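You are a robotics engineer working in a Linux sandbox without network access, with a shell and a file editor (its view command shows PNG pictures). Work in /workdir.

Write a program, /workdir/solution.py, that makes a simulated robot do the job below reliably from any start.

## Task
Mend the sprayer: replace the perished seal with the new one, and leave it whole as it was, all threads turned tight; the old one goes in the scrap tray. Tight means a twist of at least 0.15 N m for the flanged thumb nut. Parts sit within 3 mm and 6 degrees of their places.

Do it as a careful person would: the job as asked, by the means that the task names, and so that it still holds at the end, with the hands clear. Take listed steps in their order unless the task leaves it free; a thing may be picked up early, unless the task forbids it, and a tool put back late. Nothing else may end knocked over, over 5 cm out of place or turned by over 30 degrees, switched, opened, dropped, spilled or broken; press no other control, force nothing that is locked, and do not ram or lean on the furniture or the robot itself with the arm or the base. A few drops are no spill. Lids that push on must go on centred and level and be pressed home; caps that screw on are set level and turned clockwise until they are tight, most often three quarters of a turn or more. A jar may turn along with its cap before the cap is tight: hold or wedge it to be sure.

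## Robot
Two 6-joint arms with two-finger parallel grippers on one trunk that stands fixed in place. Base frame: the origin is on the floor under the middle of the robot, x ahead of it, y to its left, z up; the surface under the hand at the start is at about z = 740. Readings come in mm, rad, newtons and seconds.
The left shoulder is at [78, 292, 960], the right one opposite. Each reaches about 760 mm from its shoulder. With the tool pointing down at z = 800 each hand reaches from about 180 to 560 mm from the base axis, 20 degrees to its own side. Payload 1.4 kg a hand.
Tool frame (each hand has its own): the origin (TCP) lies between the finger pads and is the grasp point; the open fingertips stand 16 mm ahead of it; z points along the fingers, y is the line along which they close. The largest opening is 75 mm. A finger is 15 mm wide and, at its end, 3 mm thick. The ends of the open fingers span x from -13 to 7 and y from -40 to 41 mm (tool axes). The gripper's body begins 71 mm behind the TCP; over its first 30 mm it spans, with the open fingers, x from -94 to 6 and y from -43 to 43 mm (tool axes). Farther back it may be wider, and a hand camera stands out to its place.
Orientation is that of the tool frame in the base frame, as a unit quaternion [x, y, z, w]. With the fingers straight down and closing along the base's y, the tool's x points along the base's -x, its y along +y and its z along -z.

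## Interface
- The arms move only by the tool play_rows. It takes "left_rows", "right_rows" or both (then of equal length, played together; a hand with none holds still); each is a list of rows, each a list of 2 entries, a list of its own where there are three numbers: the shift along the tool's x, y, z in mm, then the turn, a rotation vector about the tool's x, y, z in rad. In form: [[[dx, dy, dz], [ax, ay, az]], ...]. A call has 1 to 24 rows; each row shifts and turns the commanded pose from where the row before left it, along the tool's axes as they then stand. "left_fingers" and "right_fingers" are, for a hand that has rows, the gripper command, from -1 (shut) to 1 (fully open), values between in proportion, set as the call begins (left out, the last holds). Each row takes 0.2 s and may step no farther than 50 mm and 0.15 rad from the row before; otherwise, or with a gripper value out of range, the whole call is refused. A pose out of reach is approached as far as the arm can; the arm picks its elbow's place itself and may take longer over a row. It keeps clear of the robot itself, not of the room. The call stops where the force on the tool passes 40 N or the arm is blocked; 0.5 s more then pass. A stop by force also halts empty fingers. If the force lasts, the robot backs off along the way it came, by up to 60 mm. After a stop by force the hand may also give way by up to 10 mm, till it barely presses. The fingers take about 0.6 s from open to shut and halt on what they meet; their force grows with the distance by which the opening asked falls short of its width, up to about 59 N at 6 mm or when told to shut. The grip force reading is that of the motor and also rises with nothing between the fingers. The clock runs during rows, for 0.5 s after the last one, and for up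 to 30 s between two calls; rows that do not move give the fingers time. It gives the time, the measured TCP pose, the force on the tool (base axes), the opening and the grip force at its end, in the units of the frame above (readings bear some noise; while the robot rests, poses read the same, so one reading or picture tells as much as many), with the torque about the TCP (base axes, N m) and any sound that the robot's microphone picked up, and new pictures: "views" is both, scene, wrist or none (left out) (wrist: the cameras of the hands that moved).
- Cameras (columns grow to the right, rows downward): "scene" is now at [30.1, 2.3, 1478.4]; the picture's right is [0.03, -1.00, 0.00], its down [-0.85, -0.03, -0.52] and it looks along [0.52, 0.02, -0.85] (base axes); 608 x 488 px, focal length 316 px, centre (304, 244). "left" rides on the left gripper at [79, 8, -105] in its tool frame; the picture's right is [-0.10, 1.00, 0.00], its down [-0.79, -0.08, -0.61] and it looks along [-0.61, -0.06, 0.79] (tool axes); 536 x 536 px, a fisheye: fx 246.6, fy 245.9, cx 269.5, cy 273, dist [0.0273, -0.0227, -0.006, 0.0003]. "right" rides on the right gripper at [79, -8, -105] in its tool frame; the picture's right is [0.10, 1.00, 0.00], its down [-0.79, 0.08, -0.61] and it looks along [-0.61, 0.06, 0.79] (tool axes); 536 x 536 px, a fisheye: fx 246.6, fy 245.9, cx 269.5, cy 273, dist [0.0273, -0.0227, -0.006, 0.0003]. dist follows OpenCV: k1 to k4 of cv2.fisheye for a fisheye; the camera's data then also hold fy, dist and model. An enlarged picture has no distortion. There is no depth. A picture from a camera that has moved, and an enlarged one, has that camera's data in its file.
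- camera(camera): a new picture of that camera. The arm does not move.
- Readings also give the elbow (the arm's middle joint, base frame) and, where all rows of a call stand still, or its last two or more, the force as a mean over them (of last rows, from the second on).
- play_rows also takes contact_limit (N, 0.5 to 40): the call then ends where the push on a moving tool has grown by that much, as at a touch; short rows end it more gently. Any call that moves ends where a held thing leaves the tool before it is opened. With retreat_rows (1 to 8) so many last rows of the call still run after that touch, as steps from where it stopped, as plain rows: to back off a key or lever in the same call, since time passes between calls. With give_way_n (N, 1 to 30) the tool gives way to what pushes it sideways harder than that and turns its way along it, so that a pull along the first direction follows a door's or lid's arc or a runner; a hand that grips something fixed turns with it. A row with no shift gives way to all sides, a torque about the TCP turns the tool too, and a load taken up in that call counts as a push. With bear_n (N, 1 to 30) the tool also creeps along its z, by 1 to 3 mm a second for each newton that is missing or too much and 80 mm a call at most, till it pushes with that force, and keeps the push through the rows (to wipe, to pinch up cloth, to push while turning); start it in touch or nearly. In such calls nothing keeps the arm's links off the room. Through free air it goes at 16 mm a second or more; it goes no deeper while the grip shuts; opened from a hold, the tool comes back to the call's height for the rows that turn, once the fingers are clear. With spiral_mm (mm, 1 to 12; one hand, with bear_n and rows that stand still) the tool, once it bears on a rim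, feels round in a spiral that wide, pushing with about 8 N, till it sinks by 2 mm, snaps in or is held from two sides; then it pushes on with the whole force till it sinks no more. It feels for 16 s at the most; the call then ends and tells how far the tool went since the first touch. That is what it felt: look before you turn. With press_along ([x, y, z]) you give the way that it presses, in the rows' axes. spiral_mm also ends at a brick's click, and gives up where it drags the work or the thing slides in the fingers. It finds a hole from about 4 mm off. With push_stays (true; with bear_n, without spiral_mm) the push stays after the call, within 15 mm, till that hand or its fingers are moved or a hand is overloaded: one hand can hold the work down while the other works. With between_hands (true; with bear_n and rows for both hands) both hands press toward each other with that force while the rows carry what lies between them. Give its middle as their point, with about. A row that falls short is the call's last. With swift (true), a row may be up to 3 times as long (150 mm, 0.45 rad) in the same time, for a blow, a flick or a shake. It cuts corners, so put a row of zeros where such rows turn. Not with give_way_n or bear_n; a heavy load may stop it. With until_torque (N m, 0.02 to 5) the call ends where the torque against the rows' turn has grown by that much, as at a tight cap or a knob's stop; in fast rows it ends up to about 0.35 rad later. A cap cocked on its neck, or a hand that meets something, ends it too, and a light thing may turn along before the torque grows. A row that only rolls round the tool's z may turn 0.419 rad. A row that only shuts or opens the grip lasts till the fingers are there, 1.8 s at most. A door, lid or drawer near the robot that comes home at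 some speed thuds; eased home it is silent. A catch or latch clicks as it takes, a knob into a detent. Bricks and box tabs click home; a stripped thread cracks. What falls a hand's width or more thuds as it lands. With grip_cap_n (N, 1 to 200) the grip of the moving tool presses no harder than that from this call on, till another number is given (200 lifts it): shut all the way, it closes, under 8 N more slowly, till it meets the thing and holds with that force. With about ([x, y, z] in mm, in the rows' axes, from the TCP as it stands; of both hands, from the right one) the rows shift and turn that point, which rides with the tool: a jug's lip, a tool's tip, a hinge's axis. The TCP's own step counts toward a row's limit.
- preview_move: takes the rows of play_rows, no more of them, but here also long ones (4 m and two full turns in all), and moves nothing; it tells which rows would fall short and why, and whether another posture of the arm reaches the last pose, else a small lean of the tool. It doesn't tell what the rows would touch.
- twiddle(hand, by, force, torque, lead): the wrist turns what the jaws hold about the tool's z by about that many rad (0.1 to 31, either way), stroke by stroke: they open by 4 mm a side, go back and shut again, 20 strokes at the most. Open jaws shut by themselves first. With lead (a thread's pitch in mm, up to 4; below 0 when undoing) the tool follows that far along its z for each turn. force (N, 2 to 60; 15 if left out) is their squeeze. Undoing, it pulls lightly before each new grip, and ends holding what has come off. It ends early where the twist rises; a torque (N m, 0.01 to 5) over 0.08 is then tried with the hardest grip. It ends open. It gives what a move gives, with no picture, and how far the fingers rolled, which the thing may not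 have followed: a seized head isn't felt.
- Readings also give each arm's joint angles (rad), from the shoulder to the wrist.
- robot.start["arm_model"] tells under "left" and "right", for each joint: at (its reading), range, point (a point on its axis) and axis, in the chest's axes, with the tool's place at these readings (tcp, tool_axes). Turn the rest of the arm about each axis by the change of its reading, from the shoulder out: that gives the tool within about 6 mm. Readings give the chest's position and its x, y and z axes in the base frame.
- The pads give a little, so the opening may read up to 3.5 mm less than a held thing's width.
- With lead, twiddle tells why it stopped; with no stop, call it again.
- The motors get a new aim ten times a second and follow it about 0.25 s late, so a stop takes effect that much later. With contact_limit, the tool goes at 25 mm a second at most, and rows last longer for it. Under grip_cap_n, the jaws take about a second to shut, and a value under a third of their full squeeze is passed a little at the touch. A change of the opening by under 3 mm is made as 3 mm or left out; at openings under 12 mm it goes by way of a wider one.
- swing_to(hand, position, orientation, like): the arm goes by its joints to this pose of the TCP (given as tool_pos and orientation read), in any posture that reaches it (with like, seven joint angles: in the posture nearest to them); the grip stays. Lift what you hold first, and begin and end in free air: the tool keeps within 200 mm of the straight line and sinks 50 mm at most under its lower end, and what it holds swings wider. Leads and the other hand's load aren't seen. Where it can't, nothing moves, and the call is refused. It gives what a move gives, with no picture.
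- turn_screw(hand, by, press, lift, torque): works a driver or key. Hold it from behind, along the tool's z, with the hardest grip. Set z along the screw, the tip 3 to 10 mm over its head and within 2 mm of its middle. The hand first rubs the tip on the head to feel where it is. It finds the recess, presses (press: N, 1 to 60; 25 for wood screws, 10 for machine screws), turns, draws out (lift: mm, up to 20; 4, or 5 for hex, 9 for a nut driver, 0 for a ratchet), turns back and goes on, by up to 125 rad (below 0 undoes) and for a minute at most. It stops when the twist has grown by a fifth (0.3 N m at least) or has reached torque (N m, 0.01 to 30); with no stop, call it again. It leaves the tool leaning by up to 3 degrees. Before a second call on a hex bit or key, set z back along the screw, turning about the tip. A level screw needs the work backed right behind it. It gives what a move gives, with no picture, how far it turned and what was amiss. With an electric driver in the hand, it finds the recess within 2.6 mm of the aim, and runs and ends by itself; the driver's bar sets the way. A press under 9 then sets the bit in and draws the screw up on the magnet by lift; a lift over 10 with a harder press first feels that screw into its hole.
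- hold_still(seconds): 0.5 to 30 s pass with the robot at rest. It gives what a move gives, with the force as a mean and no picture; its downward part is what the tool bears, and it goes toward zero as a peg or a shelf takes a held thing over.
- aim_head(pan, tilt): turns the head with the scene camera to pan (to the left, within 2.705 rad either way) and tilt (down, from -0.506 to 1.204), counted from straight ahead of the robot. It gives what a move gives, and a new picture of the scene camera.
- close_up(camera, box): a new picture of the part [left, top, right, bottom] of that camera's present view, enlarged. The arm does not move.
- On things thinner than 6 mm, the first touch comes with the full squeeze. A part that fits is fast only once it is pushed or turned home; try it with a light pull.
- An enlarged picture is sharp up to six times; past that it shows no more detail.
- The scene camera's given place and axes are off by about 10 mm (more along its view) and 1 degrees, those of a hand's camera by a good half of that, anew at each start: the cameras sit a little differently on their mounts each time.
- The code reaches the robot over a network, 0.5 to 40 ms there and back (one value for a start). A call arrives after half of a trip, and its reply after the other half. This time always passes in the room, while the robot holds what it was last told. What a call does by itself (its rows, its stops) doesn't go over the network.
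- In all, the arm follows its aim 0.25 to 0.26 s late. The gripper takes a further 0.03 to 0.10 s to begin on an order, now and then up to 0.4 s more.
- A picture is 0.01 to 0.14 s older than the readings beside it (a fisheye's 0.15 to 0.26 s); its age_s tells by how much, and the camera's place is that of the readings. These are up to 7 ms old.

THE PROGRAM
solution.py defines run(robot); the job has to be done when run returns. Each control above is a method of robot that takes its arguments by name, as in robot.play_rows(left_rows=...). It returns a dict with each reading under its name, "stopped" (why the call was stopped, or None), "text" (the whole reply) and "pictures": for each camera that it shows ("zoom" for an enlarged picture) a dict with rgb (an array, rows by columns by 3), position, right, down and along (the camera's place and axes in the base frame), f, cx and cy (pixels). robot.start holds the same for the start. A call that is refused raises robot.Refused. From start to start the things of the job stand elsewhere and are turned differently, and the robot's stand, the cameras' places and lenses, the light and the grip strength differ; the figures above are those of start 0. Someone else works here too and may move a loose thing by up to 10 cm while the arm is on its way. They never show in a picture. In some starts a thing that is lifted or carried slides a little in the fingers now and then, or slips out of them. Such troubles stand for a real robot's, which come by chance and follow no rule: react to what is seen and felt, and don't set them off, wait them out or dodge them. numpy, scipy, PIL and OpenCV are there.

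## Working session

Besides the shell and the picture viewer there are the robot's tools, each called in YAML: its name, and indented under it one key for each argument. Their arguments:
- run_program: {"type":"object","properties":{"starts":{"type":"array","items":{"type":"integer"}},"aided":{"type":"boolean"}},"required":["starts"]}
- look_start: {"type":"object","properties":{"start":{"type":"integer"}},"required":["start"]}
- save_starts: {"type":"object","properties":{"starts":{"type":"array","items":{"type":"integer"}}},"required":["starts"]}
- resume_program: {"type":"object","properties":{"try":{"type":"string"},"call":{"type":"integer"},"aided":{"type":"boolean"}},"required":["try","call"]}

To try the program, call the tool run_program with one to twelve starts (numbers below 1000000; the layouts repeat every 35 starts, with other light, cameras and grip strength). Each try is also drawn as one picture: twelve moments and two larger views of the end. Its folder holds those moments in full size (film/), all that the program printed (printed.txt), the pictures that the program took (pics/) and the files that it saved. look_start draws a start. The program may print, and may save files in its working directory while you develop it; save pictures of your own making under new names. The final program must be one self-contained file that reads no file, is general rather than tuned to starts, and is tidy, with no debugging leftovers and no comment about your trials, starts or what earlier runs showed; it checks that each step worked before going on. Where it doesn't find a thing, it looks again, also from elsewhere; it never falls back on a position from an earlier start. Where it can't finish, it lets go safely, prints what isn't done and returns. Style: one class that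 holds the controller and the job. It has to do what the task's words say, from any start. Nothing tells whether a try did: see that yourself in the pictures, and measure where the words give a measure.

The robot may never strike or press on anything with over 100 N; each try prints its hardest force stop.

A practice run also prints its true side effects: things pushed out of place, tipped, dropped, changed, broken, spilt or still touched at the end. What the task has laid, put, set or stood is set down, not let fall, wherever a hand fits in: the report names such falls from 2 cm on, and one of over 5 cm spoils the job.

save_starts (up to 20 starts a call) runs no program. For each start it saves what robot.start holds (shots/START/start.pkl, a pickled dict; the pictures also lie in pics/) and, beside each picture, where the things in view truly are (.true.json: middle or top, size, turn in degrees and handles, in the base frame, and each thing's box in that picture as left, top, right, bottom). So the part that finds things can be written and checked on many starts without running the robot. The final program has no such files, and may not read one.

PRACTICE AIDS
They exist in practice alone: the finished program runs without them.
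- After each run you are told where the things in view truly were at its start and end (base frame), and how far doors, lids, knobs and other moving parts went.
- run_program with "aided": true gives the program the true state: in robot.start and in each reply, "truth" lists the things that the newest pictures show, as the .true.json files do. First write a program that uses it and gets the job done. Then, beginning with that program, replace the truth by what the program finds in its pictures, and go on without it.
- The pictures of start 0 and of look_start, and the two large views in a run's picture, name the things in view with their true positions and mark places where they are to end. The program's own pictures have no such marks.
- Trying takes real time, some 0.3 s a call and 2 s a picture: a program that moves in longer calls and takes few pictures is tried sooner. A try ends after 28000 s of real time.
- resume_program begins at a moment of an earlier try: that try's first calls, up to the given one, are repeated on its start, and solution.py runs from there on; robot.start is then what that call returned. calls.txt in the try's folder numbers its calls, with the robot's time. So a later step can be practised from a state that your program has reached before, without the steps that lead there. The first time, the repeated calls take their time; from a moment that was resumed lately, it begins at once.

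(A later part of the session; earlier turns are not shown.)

run_program:
  starts: [48,58,42,39,36,70,75,77,80,84,93,102]
  aided: true

```text
start 48: the program ran to its end; ended at 985 s after 648 calls; force stops 0; side effects: none; picture: runs/027_start48/film.png
truly, at the start (base frame, mm): new seal middle [546.0, 371.0, 753.0], turned -16.0 degrees; gauze strainer middle [515.0, 111.0, 838.0], turned -90.0 degrees; bumper ring middle [515.0, 111.0, 859.0], turned -90.0 degrees; flanged thumb nut middle [515.0, 111.0, 874.0], turned -90.0 degrees; scrap tray top [564.0, -202.0, 744.0], turned 104.0 degrees; yellow spares board middle [504.0, 366.0, 744.0], turned -110.0 degrees; spray valve stand middle [515.0, 90.0, 809.0], turned -90.0 degrees; scrap tray middle [564.0, -202.0, 755.0], turned -76.0 degrees
truly, at the end (base frame, mm): new seal middle [515.0, 111.0, 827.0], turned -48.0 degrees; gauze strainer middle [516.0, 111.0, 838.0], turned -98.0 degrees; spray face middle [516.0, 111.0, 854.0], turned -83.0 degrees; bumper ring middle [516.0, 110.0, 859.0], turned -80.0 degrees; flanged thumb nut middle [515.0, 111.0, 874.0], turned -46.0 degrees; perished seal middle [565.0, -204.0, 749.0], turned 139.0 degrees; scrap tray top [564.0, -202.0, 744.0], turned 104.0 degrees; yellow spares board middle [504.0, 366.0, 744.0], turned -110.0 degrees; green water glass middle [552.0, -584.0, 784.0], turned 90.0 degrees; red coffee beaker middle [552.0, -664.0, 782.0], turned 90.0 degrees; scrap tray middle [564.0, -202.0, 755.0], turned -76.0 degrees; wash jet middle [602.0, 600.0, 763.0], turned 90.0 degrees; red coffee beaker middle [650.0, -584.0, 782.0], turned 90.0 degrees
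The sprayer is mended and the old seal lies in the scrap tray.

start 58: the program ran to its end; ended at 910 s after 589 calls; force stops 0; side effects: none; picture: runs/027_start58/film.png
truly, at the start (base frame, mm): new seal middle [550.0, 327.0, 753.0], turned 114.0 degrees; gauze strainer middle [515.0, 111.0, 838.0], turned -90.0 degrees; spray face middle [515.0, 111.0, 854.0], turned -90.0 degrees; bumper ring middle [515.0, 111.0, 859.0], turned -90.0 degrees; flanged thumb nut middle [515.0, 111.0, 874.0], turned -90.0 degrees; perished seal middle [515.0, 111.0, 827.0], turned -90.0 degrees; scrap tray top [557.0, -137.0, 744.0], turned 78.0 degrees; spray valve stand middle [515.0, 90.0, 809.0], turned -90.0 degrees; yellow spares board middle [529.0, 348.0, 744.0], turned -108.0 degrees; scrap tray middle [557.0, -137.0, 755.0], turned -102.0 degrees
truly, at the end (base frame, mm): new seal middle [514.0, 111.0, 827.0], turned 88.0 degrees; gauze strainer middle [514.0, 111.0, 838.0], turned -96.0 degrees; spray face middle [515.0, 111.0, 854.0], turned -91.0 degrees; bumper ring middle [514.0, 112.0, 859.0], turned -53.0 degrees; flanged thumb nut middle [515.0, 111.0, 874.0], turned -174.0 degrees; perished seal middle [557.0, -139.0, 749.0], turned -82.0 degrees; scrap tray top [557.0, -137.0, 744.0], turned 78.0 degrees; yellow spares board middle [529.0, 348.0, 744.0], turned -108.0 degrees; green water glass middle [552.0, -584.0, 784.0], turned 90.0 degrees; red coffee beaker middle [552.0, -664.0, 782.0], turned 90.0 degrees; wash jet middle [602.0, 600.0, 763.0], turned 90.0 degrees; spray valve stand middle [515.0, 90.0, 809.0], turned -90.0 degrees
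The sprayer is mended and the old seal lies in the scrap tray.

start 42: the program ran to its end; ended at 965 s after 652 calls; force stops 0; side effects: none; picture: runs/027_start42/film.png
truly, at the start (base frame, mm): new seal middle [451.0, 212.0, 753.0], turned -106.0 degrees; gauze strainer middle [465.0, -39.0, 838.0], turned -90.0 degrees; spray face middle [465.0, -39.0, 854.0], turned -90.0 degrees; bumper ring middle [465.0, -39.0, 859.0], turned -90.0 degrees; flanged thumb nut middle [465.0, -39.0, 874.0], turned -90.0 degrees; perished seal middle [465.0, -39.0, 827.0], turned -90.0 degrees; scrap tray top [474.0, -358.0, 744.0], turned 51.0 degrees; spray valve stand middle [465.0, -60.0, 809.0], turned -90.0 degrees; yellow spares board middle [448.0, 211.0, 744.0], turned -91.0 degrees; scrap tray middle [474.0, -358.0, 755.0], turned -129.0 degrees
truly, at the end (base frame, mm): new seal middle [465.0, -39.0, 827.0], turned 178.0 degrees; gauze strainer middle [465.0, -39.0, 838.0], turned -102.0 degrees; spray face middle [465.0, -39.0, 854.0], turned -97.0 degrees; bumper ring middle [465.0, -39.0, 859.0], turned -91.0 degrees; flanged thumb nut middle [465.0, -39.0, 874.0], turned -149.0 degrees; perished seal middle [474.0, -360.0, 749.0], turned -131.0 degrees; scrap tray top [474.0, -358.0, 744.0], turned 51.0 degrees; scrap tray middle [474.0, -358.0, 755.0], turned -129.0 degrees; wash jet middle [552.0, 450.0, 763.0], turned 90.0 degrees; yellow spares board middle [448.0, 211.0, 744.0], turned -91.0 degrees; drive jet middle [552.0, 510.0, 763.0], turned 90.0 degrees; wash jet middle [614.0, 450.0, 763.0], turned 90.0 degrees; drive jet middle [614.0, 510.0, 763.0], turned 90.0 degrees; green water glass middle [502.0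, -734.0, 784.0], turned 90.0 degrees
The sprayer is mended and the old seal lies in the scrap tray.

start 39: the program ran to its end; ended at 1002 s after 710 calls; force stops 0; side effects: none; picture: runs/027_start39/film.png
truly, at the start (base frame, mm): new seal middle [404.0, 295.0, 753.0], turned 142.0 degrees; gauze strainer middle [365.0, 11.0, 838.0], turned -90.0 degrees; spray face middle [365.0, 11.0, 854.0], turned -90.0 degrees; bumper ring middle [365.0, 11.0, 859.0], turned -90.0 degrees; flanged thumb nut middle [365.0, 11.0, 874.0], turned -90.0 degrees; perished seal middle [365.0, 11.0, 827.0], turned -90.0 degrees; scrap tray top [320.0, -251.0, 744.0], turned 113.0 degrees; scrap tray middle [320.0, -251.0, 755.0], turned -67.0 degrees; spray valve stand middle [365.0, -10.0, 809.0], turned -90.0 degrees; yellow spares board middle [369.0, 273.0, 744.0], turned -93.0 degrees; leaflet middle [613.0, -74.0, 873.0], turned -78.0 degrees
truly, at the end (base frame, mm): new seal middle [364.0, 11.0, 827.0], turned 98.0 degrees; gauze strainer middle [364.0, 11.0, 838.0], turned -87.0 degrees; spray face middle [365.0, 12.0, 854.0], turned -79.0 degrees; bumper ring middle [364.0, 12.0, 859.0], turned -91.0 degrees; flanged thumb nut middle [365.0, 11.0, 874.0], turned -149.0 degrees; perished seal middle [319.0, -252.0, 749.0], turned -124.0 degrees; scrap tray top [320.0, -251.0, 744.0], turned 113.0 degrees; scrap tray middle [320.0, -251.0, 755.0], turned -67.0 degrees; yellow spares board middle [369.0, 273.0, 744.0], turned -93.0 degrees; wash jet middle [452.0, 500.0, 763.0], turned 90.0 degrees; drive jet middle [452.0, 560.0, 763.0], turned 90.0 degrees; wash jet middle [514.0, 500.0, 763.0], turned 90.0 degrees; green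 water glass middle [402.0, -684.0, 784.0], turned 90.0 degrees; drive jet middle [514.0, 560.0, 763.0], turned 90.0 degrees; blue jet board middle [545.0, 530.0, 749.0], turned -90.0 degrees; wash jet middle [576.0, 500.0, 763.0], turned 90.0 degrees
The sprayer is mended and the old seal lies in the scrap tray.

start 36: the program ran to its end; ended at 812 s after 541 calls; force stops 0; side effects: none; picture: runs/027_start36/film.png
truly, at the start (base frame, mm): new seal middle [322.0, 298.0, 753.0], turned 176.0 degrees; gauze strainer middle [365.0, 61.0, 838.0], turned -90.0 degrees; spray face middle [365.0, 61.0, 854.0], turned -90.0 degrees; bumper ring middle [365.0, 61.0, 859.0], turned -90.0 degrees; flanged thumb nut middle [365.0, 61.0, 874.0], turned -90.0 degrees; perished seal middle [365.0, 61.0, 827.0], turned -90.0 degrees; scrap tray top [375.0, -225.0, 744.0], turned 125.0 degrees; spray valve stand middle [365.0, 40.0, 809.0], turned -90.0 degrees; yellow spares board middle [325.0, 324.0, 744.0], turned -64.0 degrees; scrap tray middle [375.0, -225.0, 755.0], turned -55.0 degrees; leaflet middle [662.0, 31.0, 873.0], turned -107.0 degrees
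truly, at the end (base frame, mm): new seal middle [365.0, 61.0, 827.0], turned 137.0 degrees; gauze strainer middle [365.0, 62.0, 838.0], turned -97.0 degrees; spray face middle [365.0, 62.0, 854.0], turned -92.0 degrees; bumper ring middle [364.0, 62.0, 859.0], turned -93.0 degrees; flanged thumb nut middle [365.0, 61.0, 874.0], turned -70.0 degrees; perished seal middle [375.0, -226.0, 749.0], turned -127.0 degrees; scrap tray top [375.0, -225.0, 744.0], turned 125.0 degrees; yellow spares board middle [325.0, 324.0, 744.0], turned -64.0 degrees; wash jet middle [452.0, 550.0, 763.0], turned 90.0 degrees; scrap tray middle [375.0, -225.0, 755.0], turned -55.0 degrees; green water glass middle [402.0, -634.0, 784.0], turned 90.0 degrees; drive jet middle [452.0, 610.0, 763.0], turned 90.0 degrees; wash jet middle [514.0, 550.0, 763.0], turned 90.0 degrees; red coffee beaker middle [500.0, -634.0, 782.0], turned 90.0 degrees; drive jet middle [514.0, 610.0, 763.0], turned 90.0 degrees; red coffee beaker middle [402.0, -714.0, 782.0], turned 90.0 degrees
The sprayer is mended and the old seal lies in the scrap tray.

start 70: the program ran to its end; ended at 992 s after 678 calls; force stops 0; side effects: none; picture: runs/027_start70/film.png
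truly, at the start (base frame, mm): new seal middle [433.0, 291.0, 753.0], turned -33.0 degrees; gauze strainer middle [465.0, 111.0, 838.0], turned -90.0 degrees; spray face middle [465.0, 111.0, 854.0], turned -90.0 degrees; bumper ring middle [465.0, 111.0, 859.0], turned -90.0 degrees; flanged thumb nut middle [465.0, 111.0, 874.0], turned -90.0 degrees; perished seal middle [465.0, 111.0, 827.0], turned -90.0 degrees; scrap tray top [465.0, -210.0, 744.0], turned 67.0 degrees; scrap tray middle [465.0, -210.0, 755.0], turned -113.0 degrees; yellow spares board middle [420.0, 322.0, 744.0], turned -91.0 degrees; green water glass middle [502.0, -584.0, 784.0], turned 90.0 degrees; spray valve stand middle [465.0, 90.0, 809.0], turned -90.0 degrees; red coffee beaker middle [600.0, -584.0, 782.0], turned 90.0 degrees; red coffee beaker middle [502.0, -664.0, 782.0], turned 90.0 degrees; amber water glass middle [698.0, -584.0, 781.0], turned 90.0 degrees; white drip tray middle [600.0, -664.0, 746.0], turned -90.0 degrees
truly, at the end (base frame, mm): new seal middle [464.0, 111.0, 827.0], turned -56.0 degrees; gauze strainer middle [464.0, 111.0, 838.0], turned -125.0 degrees; spray face middle [465.0, 111.0, 854.0], turned -100.0 degrees; bumper ring middle [465.0, 111.0, 859.0], turned -84.0 degrees; flanged thumb nut middle [465.0, 111.0, 874.0], turned -91.0 degrees; perished seal middle [463.0, -213.0, 749.0], turned 130.0 degrees; scrap tray top [465.0, -210.0, 744.0], turned 67.0 degrees; yellow spares board middle [420.0, 322.0, 744.0], turned -91.0 degrees; green water glass middle [502.0, -584.0, 784.0], turned 90.0 degrees; scrap tray middle [465.0, -210.0, 755.0], turned -113.0 degrees; red coffee beaker middle [502.0, -664.0, 782.0], turned 90.0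 degrees; wash jet middle [552.0, 600.0, 763.0], turned 90.0 degrees; red coffee beaker middle [600.0, -584.0, 782.0], turned 90.0 degrees; spray valve stand middle [465.0, 90.0, 809.0], turned -90.0 degrees; drive jet middle [552.0, 660.0, 763.0], turned 90.0 degrees
The sprayer is mended and the old seal lies in the scrap tray.

start 75: the program ran to its end; ended at 861 s after 577 calls; force stops 0; side effects: none; picture: runs/027_start75/film.png
truly, at the start (base frame, mm): new seal middle [440.0, 220.0, 753.0], turned 159.0 degrees; gauze strainer middle [465.0, -39.0, 838.0], turned -90.0 degrees; bumper ring middle [465.0, -39.0, 859.0], turned -90.0 degrees; flanged thumb nut middle [465.0, -39.0, 874.0], turned -90.0 degrees; scrap tray top [412.0, -303.0, 744.0], turned 62.0 degrees; spray valve stand middle [465.0, -60.0, 809.0], turned -90.0 degrees; scrap tray middle [412.0, -303.0, 755.0], turned -118.0 degrees; yellow spares board middle [395.0, 222.0, 744.0], turned -108.0 degrees
truly, at the end (base frame, mm): new seal middle [464.0, -39.0, 827.0], turned 131.0 degrees; gauze strainer middle [465.0, -38.0, 838.0], turned -91.0 degrees; spray face middle [464.0, -39.0, 854.0], turned -98.0 degrees; bumper ring middle [464.0, -39.0, 859.0], turned -70.0 degrees; flanged thumb nut middle [465.0, -39.0, 874.0], turned -174.0 degrees; perished seal middle [414.0, -305.0, 749.0], turned -124.0 degrees; scrap tray top [412.0, -303.0, 744.0], turned 62.0 degrees; scrap tray middle [412.0, -303.0, 755.0], turned -118.0 degrees; yellow spares board middle [395.0, 222.0, 744.0], turned -108.0 degrees; wash jet middle [552.0, 450.0, 763.0], turned 90.0 degrees; drive jet middle [552.0, 510.0, 763.0], turned 90.0 degrees; wash jet middle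 [614.0, 450.0, 763.0], turned 90.0 degrees; drive jet middle [614.0, 510.0, 763.0], turned 90.0 degrees; green water glass middle [502.0, -734.0, 784.0], turned 90.0 degrees
The sprayer is mended and the old seal lies in the scrap tray.

start 77: the program ran to its end; ended at 1128 s after 663 calls; force stops 0; side effects: none; picture: runs/027_start77/film.png
truly, at the start (base frame, mm): new seal middle [451.0, 212.0, 753.0], turned -106.0 degrees; gauze strainer middle [465.0, -39.0, 838.0], turned -90.0 degrees; spray face middle [465.0, -39.0, 854.0], turned -90.0 degrees; bumper ring middle [465.0, -39.0, 859.0], turned -90.0 degrees; flanged thumb nut middle [465.0, -39.0, 874.0], turned -90.0 degrees; perished seal middle [465.0, -39.0, 827.0], turned -90.0 degrees; scrap tray top [474.0, -358.0, 744.0], turned 51.0 degrees; spray valve stand middle [465.0, -60.0, 809.0], turned -90.0 degrees; yellow spares board middle [448.0, 211.0, 744.0], turned -91.0 degrees; scrap tray middle [474.0, -358.0, 755.0], turned -129.0 degrees
truly, at the end (base frame, mm): new seal middle [465.0, -38.0, 827.0], turned -149.0 degrees; gauze strainer middle [465.0, -39.0, 838.0], turned -90.0 degrees; spray face middle [465.0, -39.0, 854.0], turned -95.0 degrees; bumper ring middle [465.0, -38.0, 859.0], turned -91.0 degrees; flanged thumb nut middle [465.0, -39.0, 874.0], turned -35.0 degrees; perished seal middle [471.0, -362.0, 749.0], turned -130.0 degrees; scrap tray top [474.0, -361.0, 744.0], turned 51.0 degrees; scrap tray middle [474.0, -361.0, 755.0], turned -129.0 degrees; wash jet middle [552.0, 450.0, 763.0], turned 90.0 degrees; yellow spares board middle [448.0, 211.0, 744.0], turned -91.0 degrees; drive jet middle [552.0, 510.0, 763.0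], turned 90.0 degrees; wash jet middle [614.0, 450.0, 763.0], turned 90.0 degrees; drive jet middle [614.0, 510.0, 763.0], turned 90.0 degrees; green water glass middle [502.0, -734.0, 784.0], turned 90.0 degrees
The sprayer is mended and the old seal lies in the scrap tray.

start 80: the program ran to its end; ended at 922 s after 635 calls; force stops 0; side effects: none; picture: runs/027_start80/film.png
truly, at the start (base frame, mm): new seal middle [548.0, 350.0, 753.0], turned 9.0 degrees; gauze strainer middle [515.0, 111.0, 838.0], turned -90.0 degrees; spray face middle [515.0, 111.0, 854.0], turned -90.0 degrees; bumper ring middle [515.0, 111.0, 859.0], turned -90.0 degrees; flanged thumb nut middle [515.0, 111.0, 874.0], turned -90.0 degrees; perished seal middle [515.0, 111.0, 827.0], turned -90.0 degrees; scrap tray top [455.0, -124.0, 744.0], turned 79.0 degrees; scrap tray middle [455.0, -124.0, 755.0], turned -101.0 degrees; green water glass middle [552.0, -584.0, 784.0], turned 90.0 degrees; spray valve stand middle [515.0, 90.0, 809.0], turned -90.0 degrees; yellow spares board middle [498.0, 377.0, 744.0], turned -91.0 degrees; red coffee beaker middle [650.0, -584.0, 782.0], turned 90.0 degrees; red coffee beaker middle [552.0, -664.0, 782.0], turned 90.0 degrees
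truly, at the end (base frame, mm): new seal middle [515.0, 111.0, 827.0], turned -18.0 degrees; gauze strainer middle [515.0, 111.0, 838.0], turned -91.0 degrees; spray face middle [515.0, 111.0, 854.0], turned -82.0 degrees; bumper ring middle [516.0, 111.0, 859.0], turned -89.0 degrees; flanged thumb nut middle [515.0, 111.0, 874.0], turned -52.0 degrees; perished seal middle [454.0, -127.0, 749.0], turned 154.0 degrees; scrap tray top [455.0, -124.0, 744.0], turned 79.0 degrees; yellow spares board middle [498.0, 377.0, 744.0], turned -91.0 degrees; green water glass middle [552.0, -584.0, 784.0], turned 90.0 degrees; scrap tray middle [455.0, -124.0, 755.0], turned -101.0 degrees; red coffee beaker middle [552.0, -664.0, 782.0], turned 90.0 degrees; red coffee beaker middle [650.0, -584.0, 782.0], turned 90.0 degrees; wash jet middle [602.0, 600.0, 763.0], turned 90.0 degrees
The sprayer is mended and the old seal lies in the scrap tray.

start 84: the program ran to its end; ended at 835 s after 602 calls; force stops 0; side effects: none; picture: runs/027_start84/film.png
truly, at the start (base frame, mm): new seal middle [362.0, 316.0, 753.0], turned -51.0 degrees; gauze strainer middle [365.0, 111.0, 838.0], turned -90.0 degrees; spray face middle [365.0, 111.0, 854.0], turned -90.0 degrees; bumper ring middle [365.0, 111.0, 859.0], turned -90.0 degrees; flanged thumb nut middle [365.0, 111.0, 874.0], turned -90.0 degrees; perished seal middle [365.0, 111.0, 827.0], turned -90.0 degrees; scrap tray top [370.0, -119.0, 744.0], turned 98.0 degrees; scrap tray middle [370.0, -119.0, 755.0], turned -82.0 degrees; green water glass middle [402.0, -584.0, 784.0], turned 90.0 degrees; spray valve stand middle [365.0, 90.0, 809.0], turned -90.0 degrees; yellow spares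 board middle [364.0, 380.0, 744.0], turned -93.0 degrees; red coffee beaker middle [500.0, -584.0, 782.0], turned 90.0 degrees; amber water glass middle [598.0, -584.0, 781.0], turned 90.0 degrees; red coffee beaker middle [402.0, -664.0, 782.0], turned 90.0 degrees; white drip tray middle [500.0, -664.0, 746.0], turned -90.0 degrees; leaflet middle [659.0, 42.0, 873.0], turned -81.0 degrees
truly, at the end (base frame, mm): new seal middle [364.0, 111.0, 827.0], turned -86.0 degrees; gauze strainer middle [365.0, 111.0, 838.0], turned -90.0 degrees; spray face middle [365.0, 111.0, 854.0], turned -146.0 degrees; bumper ring middle [364.0, 111.0, 859.0], turned -103.0 degrees; flanged thumb nut middle [365.0, 111.0, 874.0], turned 161.0 degrees; perished seal middle [366.0, -118.0, 749.0], turned -112.0 degrees; scrap tray top [370.0, -119.0, 744.0], turned 98.0 degrees; yellow spares board middle [364.0, 380.0, 744.0], turned -93.0 degrees; green water glass middle [402.0, -584.0, 784.0], turned 90.0 degrees; red coffee beaker middle [402.0, -664.0, 782.0], turned 90.0 degrees; red coffee beaker middle [500.0, -584.0, 782.0], turned 90.0 degrees; wash jet middle [514.0, 600.0, 763.0], turned 90.0 degrees; spray valve stand middle [365.0, 90.0, 809.0], turned -90.0 degrees; scrap tray middle [370.0, -119.0, 755.0], turned -82.0 degrees; amber water glass middle [598.0, -584.0, 781.0], turned 90.0 degrees; white drip tray middle [500.0, -664.0, 746.0], turned -90.0 degrees
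The sprayer is mended and the old seal lies in the scrap tray.

start 93: the program ran to its end; ended at 928 s after 594 calls; force stops 0; side effects: none; picture: runs/027_start93/film.png
truly, at the start (base frame, mm): new seal middle [550.0, 327.0, 753.0], turned 114.0 degrees; gauze strainer middle [515.0, 111.0, 838.0], turned -90.0 degrees; spray face middle [515.0, 111.0, 854.0], turned -90.0 degrees; bumper ring middle [515.0, 111.0, 859.0], turned -90.0 degrees; flanged thumb nut middle [515.0, 111.0, 874.0], turned -90.0 degrees; perished seal middle [515.0, 111.0, 827.0], turned -90.0 degrees; scrap tray top [557.0, -137.0, 744.0], turned 78.0 degrees; spray valve stand middle [515.0, 90.0, 809.0], turned -90.0 degrees; yellow spares board middle [529.0, 348.0, 744.0], turned -108.0 degrees; scrap tray middle [557.0, -137.0, 755.0], turned -102.0 degrees
truly, at the end (base frame, mm): new seal middle [514.0, 111.0, 827.0], turned 87.0 degrees; gauze strainer middle [514.0, 111.0, 838.0], turned -91.0 degrees; spray face middle [515.0, 111.0, 854.0], turned -93.0 degrees; bumper ring middle [515.0, 112.0, 859.0], turned -89.0 degrees; flanged thumb nut middle [515.0, 111.0, 874.0], turned -171.0 degrees; perished seal middle [558.0, -140.0, 749.0], turned -172.0 degrees; scrap tray top [557.0, -137.0, 744.0], turned 78.0 degrees; yellow spares board middle [529.0, 348.0, 744.0], turned -108.0 degrees; green water glass middle [552.0, -584.0, 784.0], turned 90.0 degrees; red coffee beaker middle [552.0, -664.0, 782.0], turned 90.0 degrees; wash jet middle [602.0, 600.0, 763.0], turned 90.0 degrees; spray valve stand middle [515.0, 90.0, 809.0], turned -90.0 degrees
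The sprayer is mended and the old seal lies in the scrap tray.

start 102: the program ran to its end; ended at 934 s after 703 calls; force stops 0; side effects: none; picture: runs/027_start102/film.png
truly, at the start (base frame, mm): new seal middle [512.0, 438.0, 753.0], turned 160.0 degrees; gauze strainer middle [465.0, 161.0, 838.0], turned -90.0 degrees; spray face middle [465.0, 161.0, 854.0], turned -90.0 degrees; bumper ring middle [465.0, 161.0, 859.0], turned -90.0 degrees; flanged thumb nut middle [465.0, 161.0, 874.0], turned -90.0 degrees; perished seal middle [465.0, 161.0, 827.0], turned -90.0 degrees; scrap tray top [436.0, -153.0, 744.0], turned 92.0 degrees; scrap tray middle [436.0, -153.0, 755.0], turned -88.0 degrees; spray valve stand middle [465.0, 140.0, 809.0], turned -90.0 degrees; yellow spares board middle [485.0, 422.0, 744.0], turned -96.0 degrees
truly, at the end (base frame, mm): 
Stopped: the nut was not found. Not done: fit the nut.
```

```bash
cd /workdir && sed -n 305,345p src/b_core.py; cat src/c_1find.py src/c_2hand.py
```

```text
        if view["dist"] is None:
            return view["centre"] + view["f"] * local[..., :2] / np.maximum(local[..., 2:], 1e-3)
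        radius = np.maximum(np.linalg.norm(local[..., :2], axis=-1, keepdims=True), 1e-9)
        angle = np.arctan2(radius, local[..., 2:])
        bent = angle * np.polyval([*view["dist"][::-1], 1], angle * angle)
        return view["centre"] + view["f"] * local[..., :2] * bent / radius

    @staticmethod
    def sample(image, pixels):
        """The image's values at pixel positions (rows by columns by 2)."""
        pixels = (pixels - 0.5).astype(np.float32)
        return cv2.remap(image, pixels[..., 0], pixels[..., 1], cv2.INTER_LINEAR, borderMode=cv2.BORDER_REPLICATE)

    @staticmethod
    def shows(view, pixels):
        inside = ((pixels > 4) & (pixels < np.array(view["image"].shape[1::-1]) - 4)).all(-1)
        if view["dist"] is not None:
            inside &= np.linalg.norm(pixels - view["centre"], axis=-1) < 255
        return inside

    # ------------------------------------------------------------------ fitting shapes to edges

    def edge_offsets(self, view, pixels, normals, reach):
        """How far along each normal the best edge lies, in pixels, and how strong it is."""
        steps = np.arange(-reach - 1.5, reach + 1.6, 0.5)
        values = self.sample(view["image"], pixels[:, None] + steps[:, None] * normals[:, None])
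        light = (values[:, 2:] + values[:, :-2]).mean(-1) / 2
        slope = np.sqrt(((values[:, 2:] - values[:, :-2]) ** 2).mean(-1) * 140 / (light + 20))
        before, middle, after, steps = slope[:, :-2], slope[:, 1:-1], slope[:, 2:], steps[2:-2]
        merit = middle * (middle >= before) * (middle > after) * np.exp(-0.5 * (steps / (0.8 * reach)) ** 2)
        best = np.arange(len(pixels)), merit.argmax(1)
        bend = np.minimum(before[best] - 2 * middle[best] + after[best], -1e-6)
        found = merit[best] > 0
        return found * (steps[best[1]] + 0.25 * (before[best] - after[best]) / bend), found * middle[best]

    def match(self, view, shape, pose, reach):
        """Pair the shape's visible edge points with the picture's edges within reach mm."""
        points, tangents = shape(self.apply(self.inverse(pose), view["eye"]))
        points, tangents = self.apply(pose, points), tangents @ pose[:3, :3].T
        pixels = self.project(view, points)
        keep = self.shows(view, pixels)

    # ------------------------------------------------------------------ finding loose things

    def observe(self, hand, at, radius=48):
        whole = self.look(hand)
        return [whole, self.zoom(hand, whole, np.asarray(at, float), radius)]

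    def tint(self, view, points):
        """The colour along each row of points, whatever its brightness."""
        colour = np.log(self.sample(view["image"], self.project(view, points)) + 6)
        return np.median(colour[..., [0, 2]] - colour[..., [1]], axis=1)

    def off_tint(self, view, name, places, turn=np.eye(3)):
        """How far the colour at each place is from a part's own; 1 is the most that light explains."""
        part = PARTS[name]
        patch = self.circle(*part["patch"])[0][::5] @ turn.T
        tolerance = 0.24 + 0.3 * np.linalg.norm(part["tint"])
        return np.linalg.norm(self.tint(view, places[:, None] + patch) - part["tint"], axis=1) / tolerance

    def fit_part(self, view, name, guesses, doubt, span=0.04, blocked=(), squash=1.0):
        """Fit a part near one of the guesses; gives its pose, or None if it is not there."""
        shape, middle = self.part_shape(name, blocked, squash), PARTS[name]["height"] / 2 * UP
        sight = self.unit(self.apply(guesses[0], middle) - view["eye"])
        guesses = [self.nudged(guess, sight * depth) for guess in guesses for depth in (-5, 0, 5)]
        pose, share = max((self.fit([view], shape, guess, (2, 1.5, 1, 0.7, 0.5), middle, doubt)
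                           for guess in self.sweep(view, shape, guesses, middle, span, 0.005)),
                          key=lambda fit: fit[1])
        off_tint = self.off_tint(view, name, pose[None, :3, 3], pose[:3, :3] * (1, squash, 1))[0]
        return pose if share > 0.6 and off_tint < 1 else None

    def tinted_places(self, view, name, centre, span, wrong):
        """The places within span of a point that have a thing's colour, but for those known to be wrong."""
        grid = np.arange(-span, span + 1, 3.0)
        places = centre + np.stack([*np.meshgrid(grid, grid), np.zeros((len(grid),) * 2)], -1).reshape(-1, 3)
        keep = self.shows(view, self.project(view, places)) & (self.off_tint(view, name, places) < 1)
        keep &= ~self.hidden(places + 5 * UP, view["eye"], [(-1, 26, 0, 110)])
        for at in wrong:
            keep &= np.linalg.norm(places[:, :2] - at[:2], axis=1) > 15
        return places[keep]

    def spot_tray(self, view, centre, span):
        """The tray's pose from its red outline, which is its rim on the far sides and its foot on the near ones."""
        part, eye = PARTS["tray"], view["eye"]
        grid = np.arange(-span - 100, span + 101, 2.0)
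        image, shown = self.top_view(view, centre[0] + grid, centre[1] + grid, part["height"])
        red = shown & (image[..., 0] + 6 > 2 * (image[..., 1:].max(-1) + 6))
        red = cv2.morphologyEx(red.astype(np.uint8), cv2.MORPH_OPEN, np.ones((3, 3)))
        for outline in cv2.findContours(red, cv2.RETR_EXTERNAL, cv2.CHAIN_APPROX_SIMPLE)[0]:
            points = centre[:2] + grid[outline[:, 0, ::-1]] - eye[:2]
            yaw = np.radians(cv2.minAreaRect(points.astype(np.float32))[2])
            axes = self.pose(yaw * UP)[:2, :2]
            sides = np.array([(points @ axes).max(0), (-points @ axes).max(0)]) + 1
            sides[sides < 0] *= eye[2] / (eye[2] - part["height"])
            if np.abs(sides.sum(0) - 2 * part["radius"]).max() < 12 and cv2.contourArea(outline) > 2500:
                return self.pose(yaw * UP, np.r_[eye[:2] + axes @ (sides[0] - sides[1]) / 2, 0])
        return None

    def spot(self, view, name, centre, span, wrong=()):
        """The pose of a thing that lies flat within span of a point, roughly, or None."""
        if name == "tray":
            return self.spot_tray(view, centre, span)
        shape, places = self.part_shape(name), self.tinted_places(view, name, centre, span, wrong)
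        if not len(places):
            return None
        field = self.edge_field(view, max(1.0, 1.8 * view["f"][0] / np.linalg.norm(centre - view["eye"])))
        points, tangents = (column[::1 + len(column) // 120] for column in shape(view["eye"] - np.median(places, 0)))
        merit, fits = self.agreement(view, field, places[:, None] + points, tangents), []
        for _ in range(3):
            best = places[merit.argmax()]
            fits.append(self.fit([view], shape, self.pose(at=best), (4, 3, 2, 1.5, 1), doubt=(30, 30, 1, 0.02, 0.02, 0.2)))
            merit[np.linalg.norm(places - best, axis=1) < 12] = -1
        pose, share = max(fits, key=lambda fit: fit[1])
        return pose if share > 0.55 and self.off_tint(view, name, pose[None, :3, 3])[0] < 1 else None

    def search(self, name, near, wrong=()):
        """Look for a thing all over the bench: with the head's camera, then with those of the hands."""
        nearest = 70 - self.ahead(self.hand, np.zeros(3))
        tiles = [np.array([max(x, nearest), y, 4.0]) for x in (-260, -100, 60) for y in range(-400, 401, 160)]
        tiles.sort(key=lambda tile: np.linalg.norm(tile - near))
        self.use(None)
        whole = self.look("scene")
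        for tile in tiles:
            if len(self.tinted_places(whole, name, tile, 90, wrong)):
                view = self.zoom("scene", whole, tile, 100 + PARTS[name]["radius"])
                pose = self.spot(view, name, tile, 90, wrong)
                if pose is not None:
                    return pose
        for tile in tiles:
            for hand in sorted(HANDS, key=lambda hand: hand != self.hand):
                above = self.lookout(hand, self.stance((min(tile[0], 0), tile[1], 190), self.heading(hand, tile), 0.1))
                if self.reaches(hand, above):
                    self.use(hand)
                    self.travel(hand, above)
                    pose = self.spot(self.look(hand), name, tile, 110, wrong)
                    if pose is not None:
                        return pose
                    break
        raise Unfinished(f"the {name} was not found")

    def bare_places(self, view):
        """Places on the table or the spares board round which the view shows nothing lying."""
        x, y = np.arange(-230, 130, 2.5), np.arange(-330, 420, 2.5)
        image, shown = self.top_view(view, x, y, 3)
        grid = np.stack([*np.meshgrid(x, y, indexing="ij"), np.zeros(shown.shape)], -1)
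        colour = cv2.GaussianBlur(np.log(image + 10), (0, 0), 0.8)
        rough = np.hypot(*np.gradient(colour, axis=(0, 1))).max(-1) > 0.035
        places = []
        for z, tint in BARE_TINTS.items():
            bare = shown & ~rough & (np.linalg.norm(colour[..., [0, 2]] - colour[..., [1]] - tint, axis=-1) < 0.3)
            if z == 0:
                regions = cv2.connectedComponents(bare.astype(np.uint8), connectivity=4)[1]
                bare = np.isin(regions, regions[bare & (np.abs(grid[..., :2]) < np.add(PLATE, 30)).all(-1)])
            room = 2.5 * cv2.distanceTransform(np.pad(bare, 1).astype(np.uint8), cv2.DIST_L2, 5)[1:-1, 1:-1]
            places += list(grid[::4, ::4][room[::4, ::4] > 38] + z * UP)
        return places

    # ------------------------------------------------------------------ keeping clear

    def obstacles(self, but=None):
        """What stands on the bench: pose, half sizes of a rectangle, a radius round it, and the top."""
        things = [(np.eye(4), (0, 0), 30, STEM_TOP + 12 * ("nut" in self.stack)), (np.eye(4), PLATE, 0, 16),
                  (self.pose(at=(0, -55, 0)), (10, 60), 15, 58)]
        for name, pose in self.lying.items():
            part, half = PARTS[name], 50 if name == "tray" else 0
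            if name not in but:
                things.append((pose, (half, half), part["radius"] - half, pose[2, 3] + part["height"]))
        return things

    def clearance(self, points, but=()):
        """How near the points come to anything on the bench."""
        least = np.inf
        for pose, half, radius, top in self.obstacles(but):
            local = self.apply(self.inverse(pose), points)[:, :2]
            beside = np.linalg.norm(np.maximum(np.abs(local) - half, 0), axis=1) - radius
            least = min(least, np.maximum(beside, points[:, 2] - top).min())
        return least

    def hull(self, hand, opening):
        """Points round the hand, its camera and what it holds, in the tool's frame."""
        shares = np.mgrid[0:1:5j, 0:1:3j, 0:1:2j].reshape(3, -1).T
        boxes = self.hand_boxes(opening) + [((0, -25, -150), (100, 25, -88))]
        points = [low + shares * np.subtract(high, low) for low, high in boxes]
        if self.held[hand]:
            name, pose = self.held[hand]
            points.append(self.apply(pose, self.circle(PARTS[name]["radius"], 0)[0][::4]))
        return np.vstack(points)

    def raised(self, hand, pose, height):
        """The pose raised to a height, leaning as much more as the arm needs to reach it."""
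        pose, heading = self.nudged(pose, max(0, height - pose[2, 3]) * UP), self.heading(hand, pose[:3, 3])
        axis = np.array([np.sin(heading), -np.cos(heading), 0])
        leaning = (self.nudged(pose, turn=lean * axis) for lean in np.arange(0, 0.6, 0.06))
        return next((other for other in leaning if self.reaches(hand, other)), pose)

    def travel(self, hand, goal):
        """Go to a pose by way of the lowest height at which the hand clears everything."""
        hull = self.hull(hand, self.now[hand + "_grip_width"])
        for _ in range(3):
            start, ends = self.tool(hand), []
            if np.linalg.norm(self.gap(goal, start) * (1, 1, 0, 100, 100, 100)) > 10:
                for height in range(65, 220, 15):
                    ends = [self.raised(hand, pose, height) for pose in (start, goal)]
                    path = self.line_of_poses(hand, *ends, 25)
                    if (all(self.clearance(self.apply(pose, hull)) > 14 for pose in path)
                            and self.clear_of_body(hand, *ends)):
                        break
            if self.move(hand, *ends, goal):
                return
            self.move(hand, self.nudged(self.tool(hand), 25 * UP), speed=15)
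        raise Unfinished(f"the {hand} hand's way is blocked")

    def lookout(self, hand, pose):
        """The pose, moved ahead and up as far as the camera needs to see past the robot's platform."""
        short = max(0, -self.ahead(hand, self.apply(pose, CAMERA)))
        return self.nudged(pose, short * (self.room[:3, 0] + UP))

    def park(self, hand):
        """Take a hand out of the way, to its own side and high above the table."""
        side = 1 if hand == "left" else -1
        self.travel(hand, self.base[hand] @ self.stance((280, side * 410, TABLE_Z + 260), 0, 0))

    def use(self, hand):
        """Give the bench to one hand, or to none."""
        if self.active not in (None, hand):
            self.park(self.active)
        self.active = hand
        if hand and not self.sightings[hand]:
            self.calibrate(hand)

    def pinch(self, at, heading, lean):
        """The tool pose whose fingers stand round an upright axis, with their lowest corners at a point."""
        tool = self.stance((0, 0, 0), heading, lean)
        corner = 3.2 * np.cos(lean) + max(3.6 * np.sin(lean), -5.5 * np.sin(lean))
        return self.nudged(tool, at + corner * UP - self.apply(tool, PINCH))

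    def holding(self, hand, at, heading):
        """The tool pose that keeps the held part level, with its foot at a point."""
        pose, tool = self.held[hand][1], self.stance((0, 0, 0), heading, 0)
        axis = (tool @ pose)[:3, 2]
        tool = self.nudged(tool, turn=self.unit(np.cross(axis, UP)) * np.arccos(min(1.0, axis[2])))
        return self.nudged(tool, at - (tool @ pose)[:3, 3])

    def held_at(self, hand):
        """Where the foot of the held part is."""
        return (self.tool(hand) @ self.held[hand][1])[:3, 3]

    def best_heading(self, hand, at, pose_at, name, least=-np.inf, but=()):
        """The heading in reach at which the hand has the most room round a part, or None."""
        opening = PARTS[name]["grip"][1] + 17
        own, hull, options = self.heading(hand, at), self.hull(hand, opening), []
        for turn in np.arange(-1.5, 1.6, 0.15):
            tool = pose_at(own + turn)
            room = self.clearance(self.apply(tool, hull), (name, *but))
            if room > least and abs(own + turn) < 2.2:
                options.append((min(room, 16) - 2 * abs(turn), own + turn, tool))
        forward, wider = self.room[:3, 0], max(0, opening - self.now[hand + "_grip_width"]) / 2
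        for _, heading, tool in sorted(options, key=lambda option: -option[0]):
            spare = 10 + wider * abs(tool[:3, 1] @ forward)
            poses = self.nudged(tool, 70 * UP), self.nudged(tool, -spare * forward - 8 * UP)
            aloft = (self.raised(hand, pose, 170) for pose in (self.tool(hand), tool))
            if all(self.reaches(hand, pose) for pose in poses) and self.clear_of_body(hand, *aloft, *poses):
                return heading
        return None

    def in_range(self, hand, at, lean):
        """Whether a hand that faces a place comes down to it with this lean."""
        return self.reaches(hand, self.pinch(at + 70 * UP, self.heading(hand, at), lean))

    def grip_heading(self, hand, name, at, lean, least=-np.inf):
        return self.best_heading(
            hand, at, lambda heading: self.pinch(at + PARTS[name]["grip"][0] * UP, heading, lean), name, least)

    # ------------------------------------------------------------------ the grip

    def grip(self, hand, name, hard=False):
        """Shut the fingers on a part; tells whether the opening then is the part's width."""
        _, width, force = PARTS[name]["grip"]
        return PARTS[name]["least"] < self.fingers(hand, 0, HARD_GRIP if hard else force) < width + 1.5

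    def release(self, hand, name):
        """Open the fingers wide enough for a part, and wider than whatever they are shut on."""
        self.held[hand] = None
        opening, width = PARTS[name]["grip"][1] + 17, self.now[hand + "_grip_width"]
        if self.now[hand + "_grasp_force"] > 5:
            opening = max(opening, width + 8)
        if abs(width - opening) > 3:
            self.fingers(hand, opening)

    def sight_held(self, hand, views):
        """See how the held part sits in the fingers; tells whether it is seen there."""
        name, in_hand = self.held[hand]
        tool, width = self.tool(hand), PARTS[name]["grip"][1]
        squash = min(1.0, (self.now[hand + "_grip_width"] + 0.8) / width) if PARTS[name].get("soft") else 1.0
        level = tool @ self.pose((0, np.arctan2(in_hand[0, 2], in_hand[2, 2]), 0), in_hand[:3, 3])
        guesses = [self.nudged(level, turn=tool[:3, 1] * tilt, about=self.apply(tool, PINCH))
                   for tilt in (0, -0.2, 0.2)]
        pose = self.fit_part(views[1], name, guesses, (10, 10, 10, 0.1, 0.1, 0.01), 0.06, squash=squash)
        if pose is None or np.linalg.norm(pose[:3, 3] - level[:3, 3]) > 10:
            return False
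        self.held[hand] = name, self.inverse(tool) @ pose
        for view in views:
            view["solids"].append((self.inverse(view["pose"]) @ pose, [
                (-1, outer + 1, bottom - 1, top + 1) for _, outer, bottom, top in PARTS[name]["tubes"]], ()))
        return True

    def lower(self, hand, goal, beyond=9):
        """Let the tool down toward a pose until it is borne, and ease off; gives its height over the pose."""
        height = aim = self.tool(hand)[2, 3] - goal[2, 3]
        while aim > -beyond and height - aim < (3 if height < 3 else 6):
            aim -= np.clip(aim - 1, 3, 9)
            self.move(hand, self.nudged(goal, aim * UP), speed=8, free=False)
            height = self.tool(hand)[2, 3] - goal[2, 3]
        self.move(hand, self.nudged(goal, (height + 1) * UP), speed=8, free=False)
        return height
```

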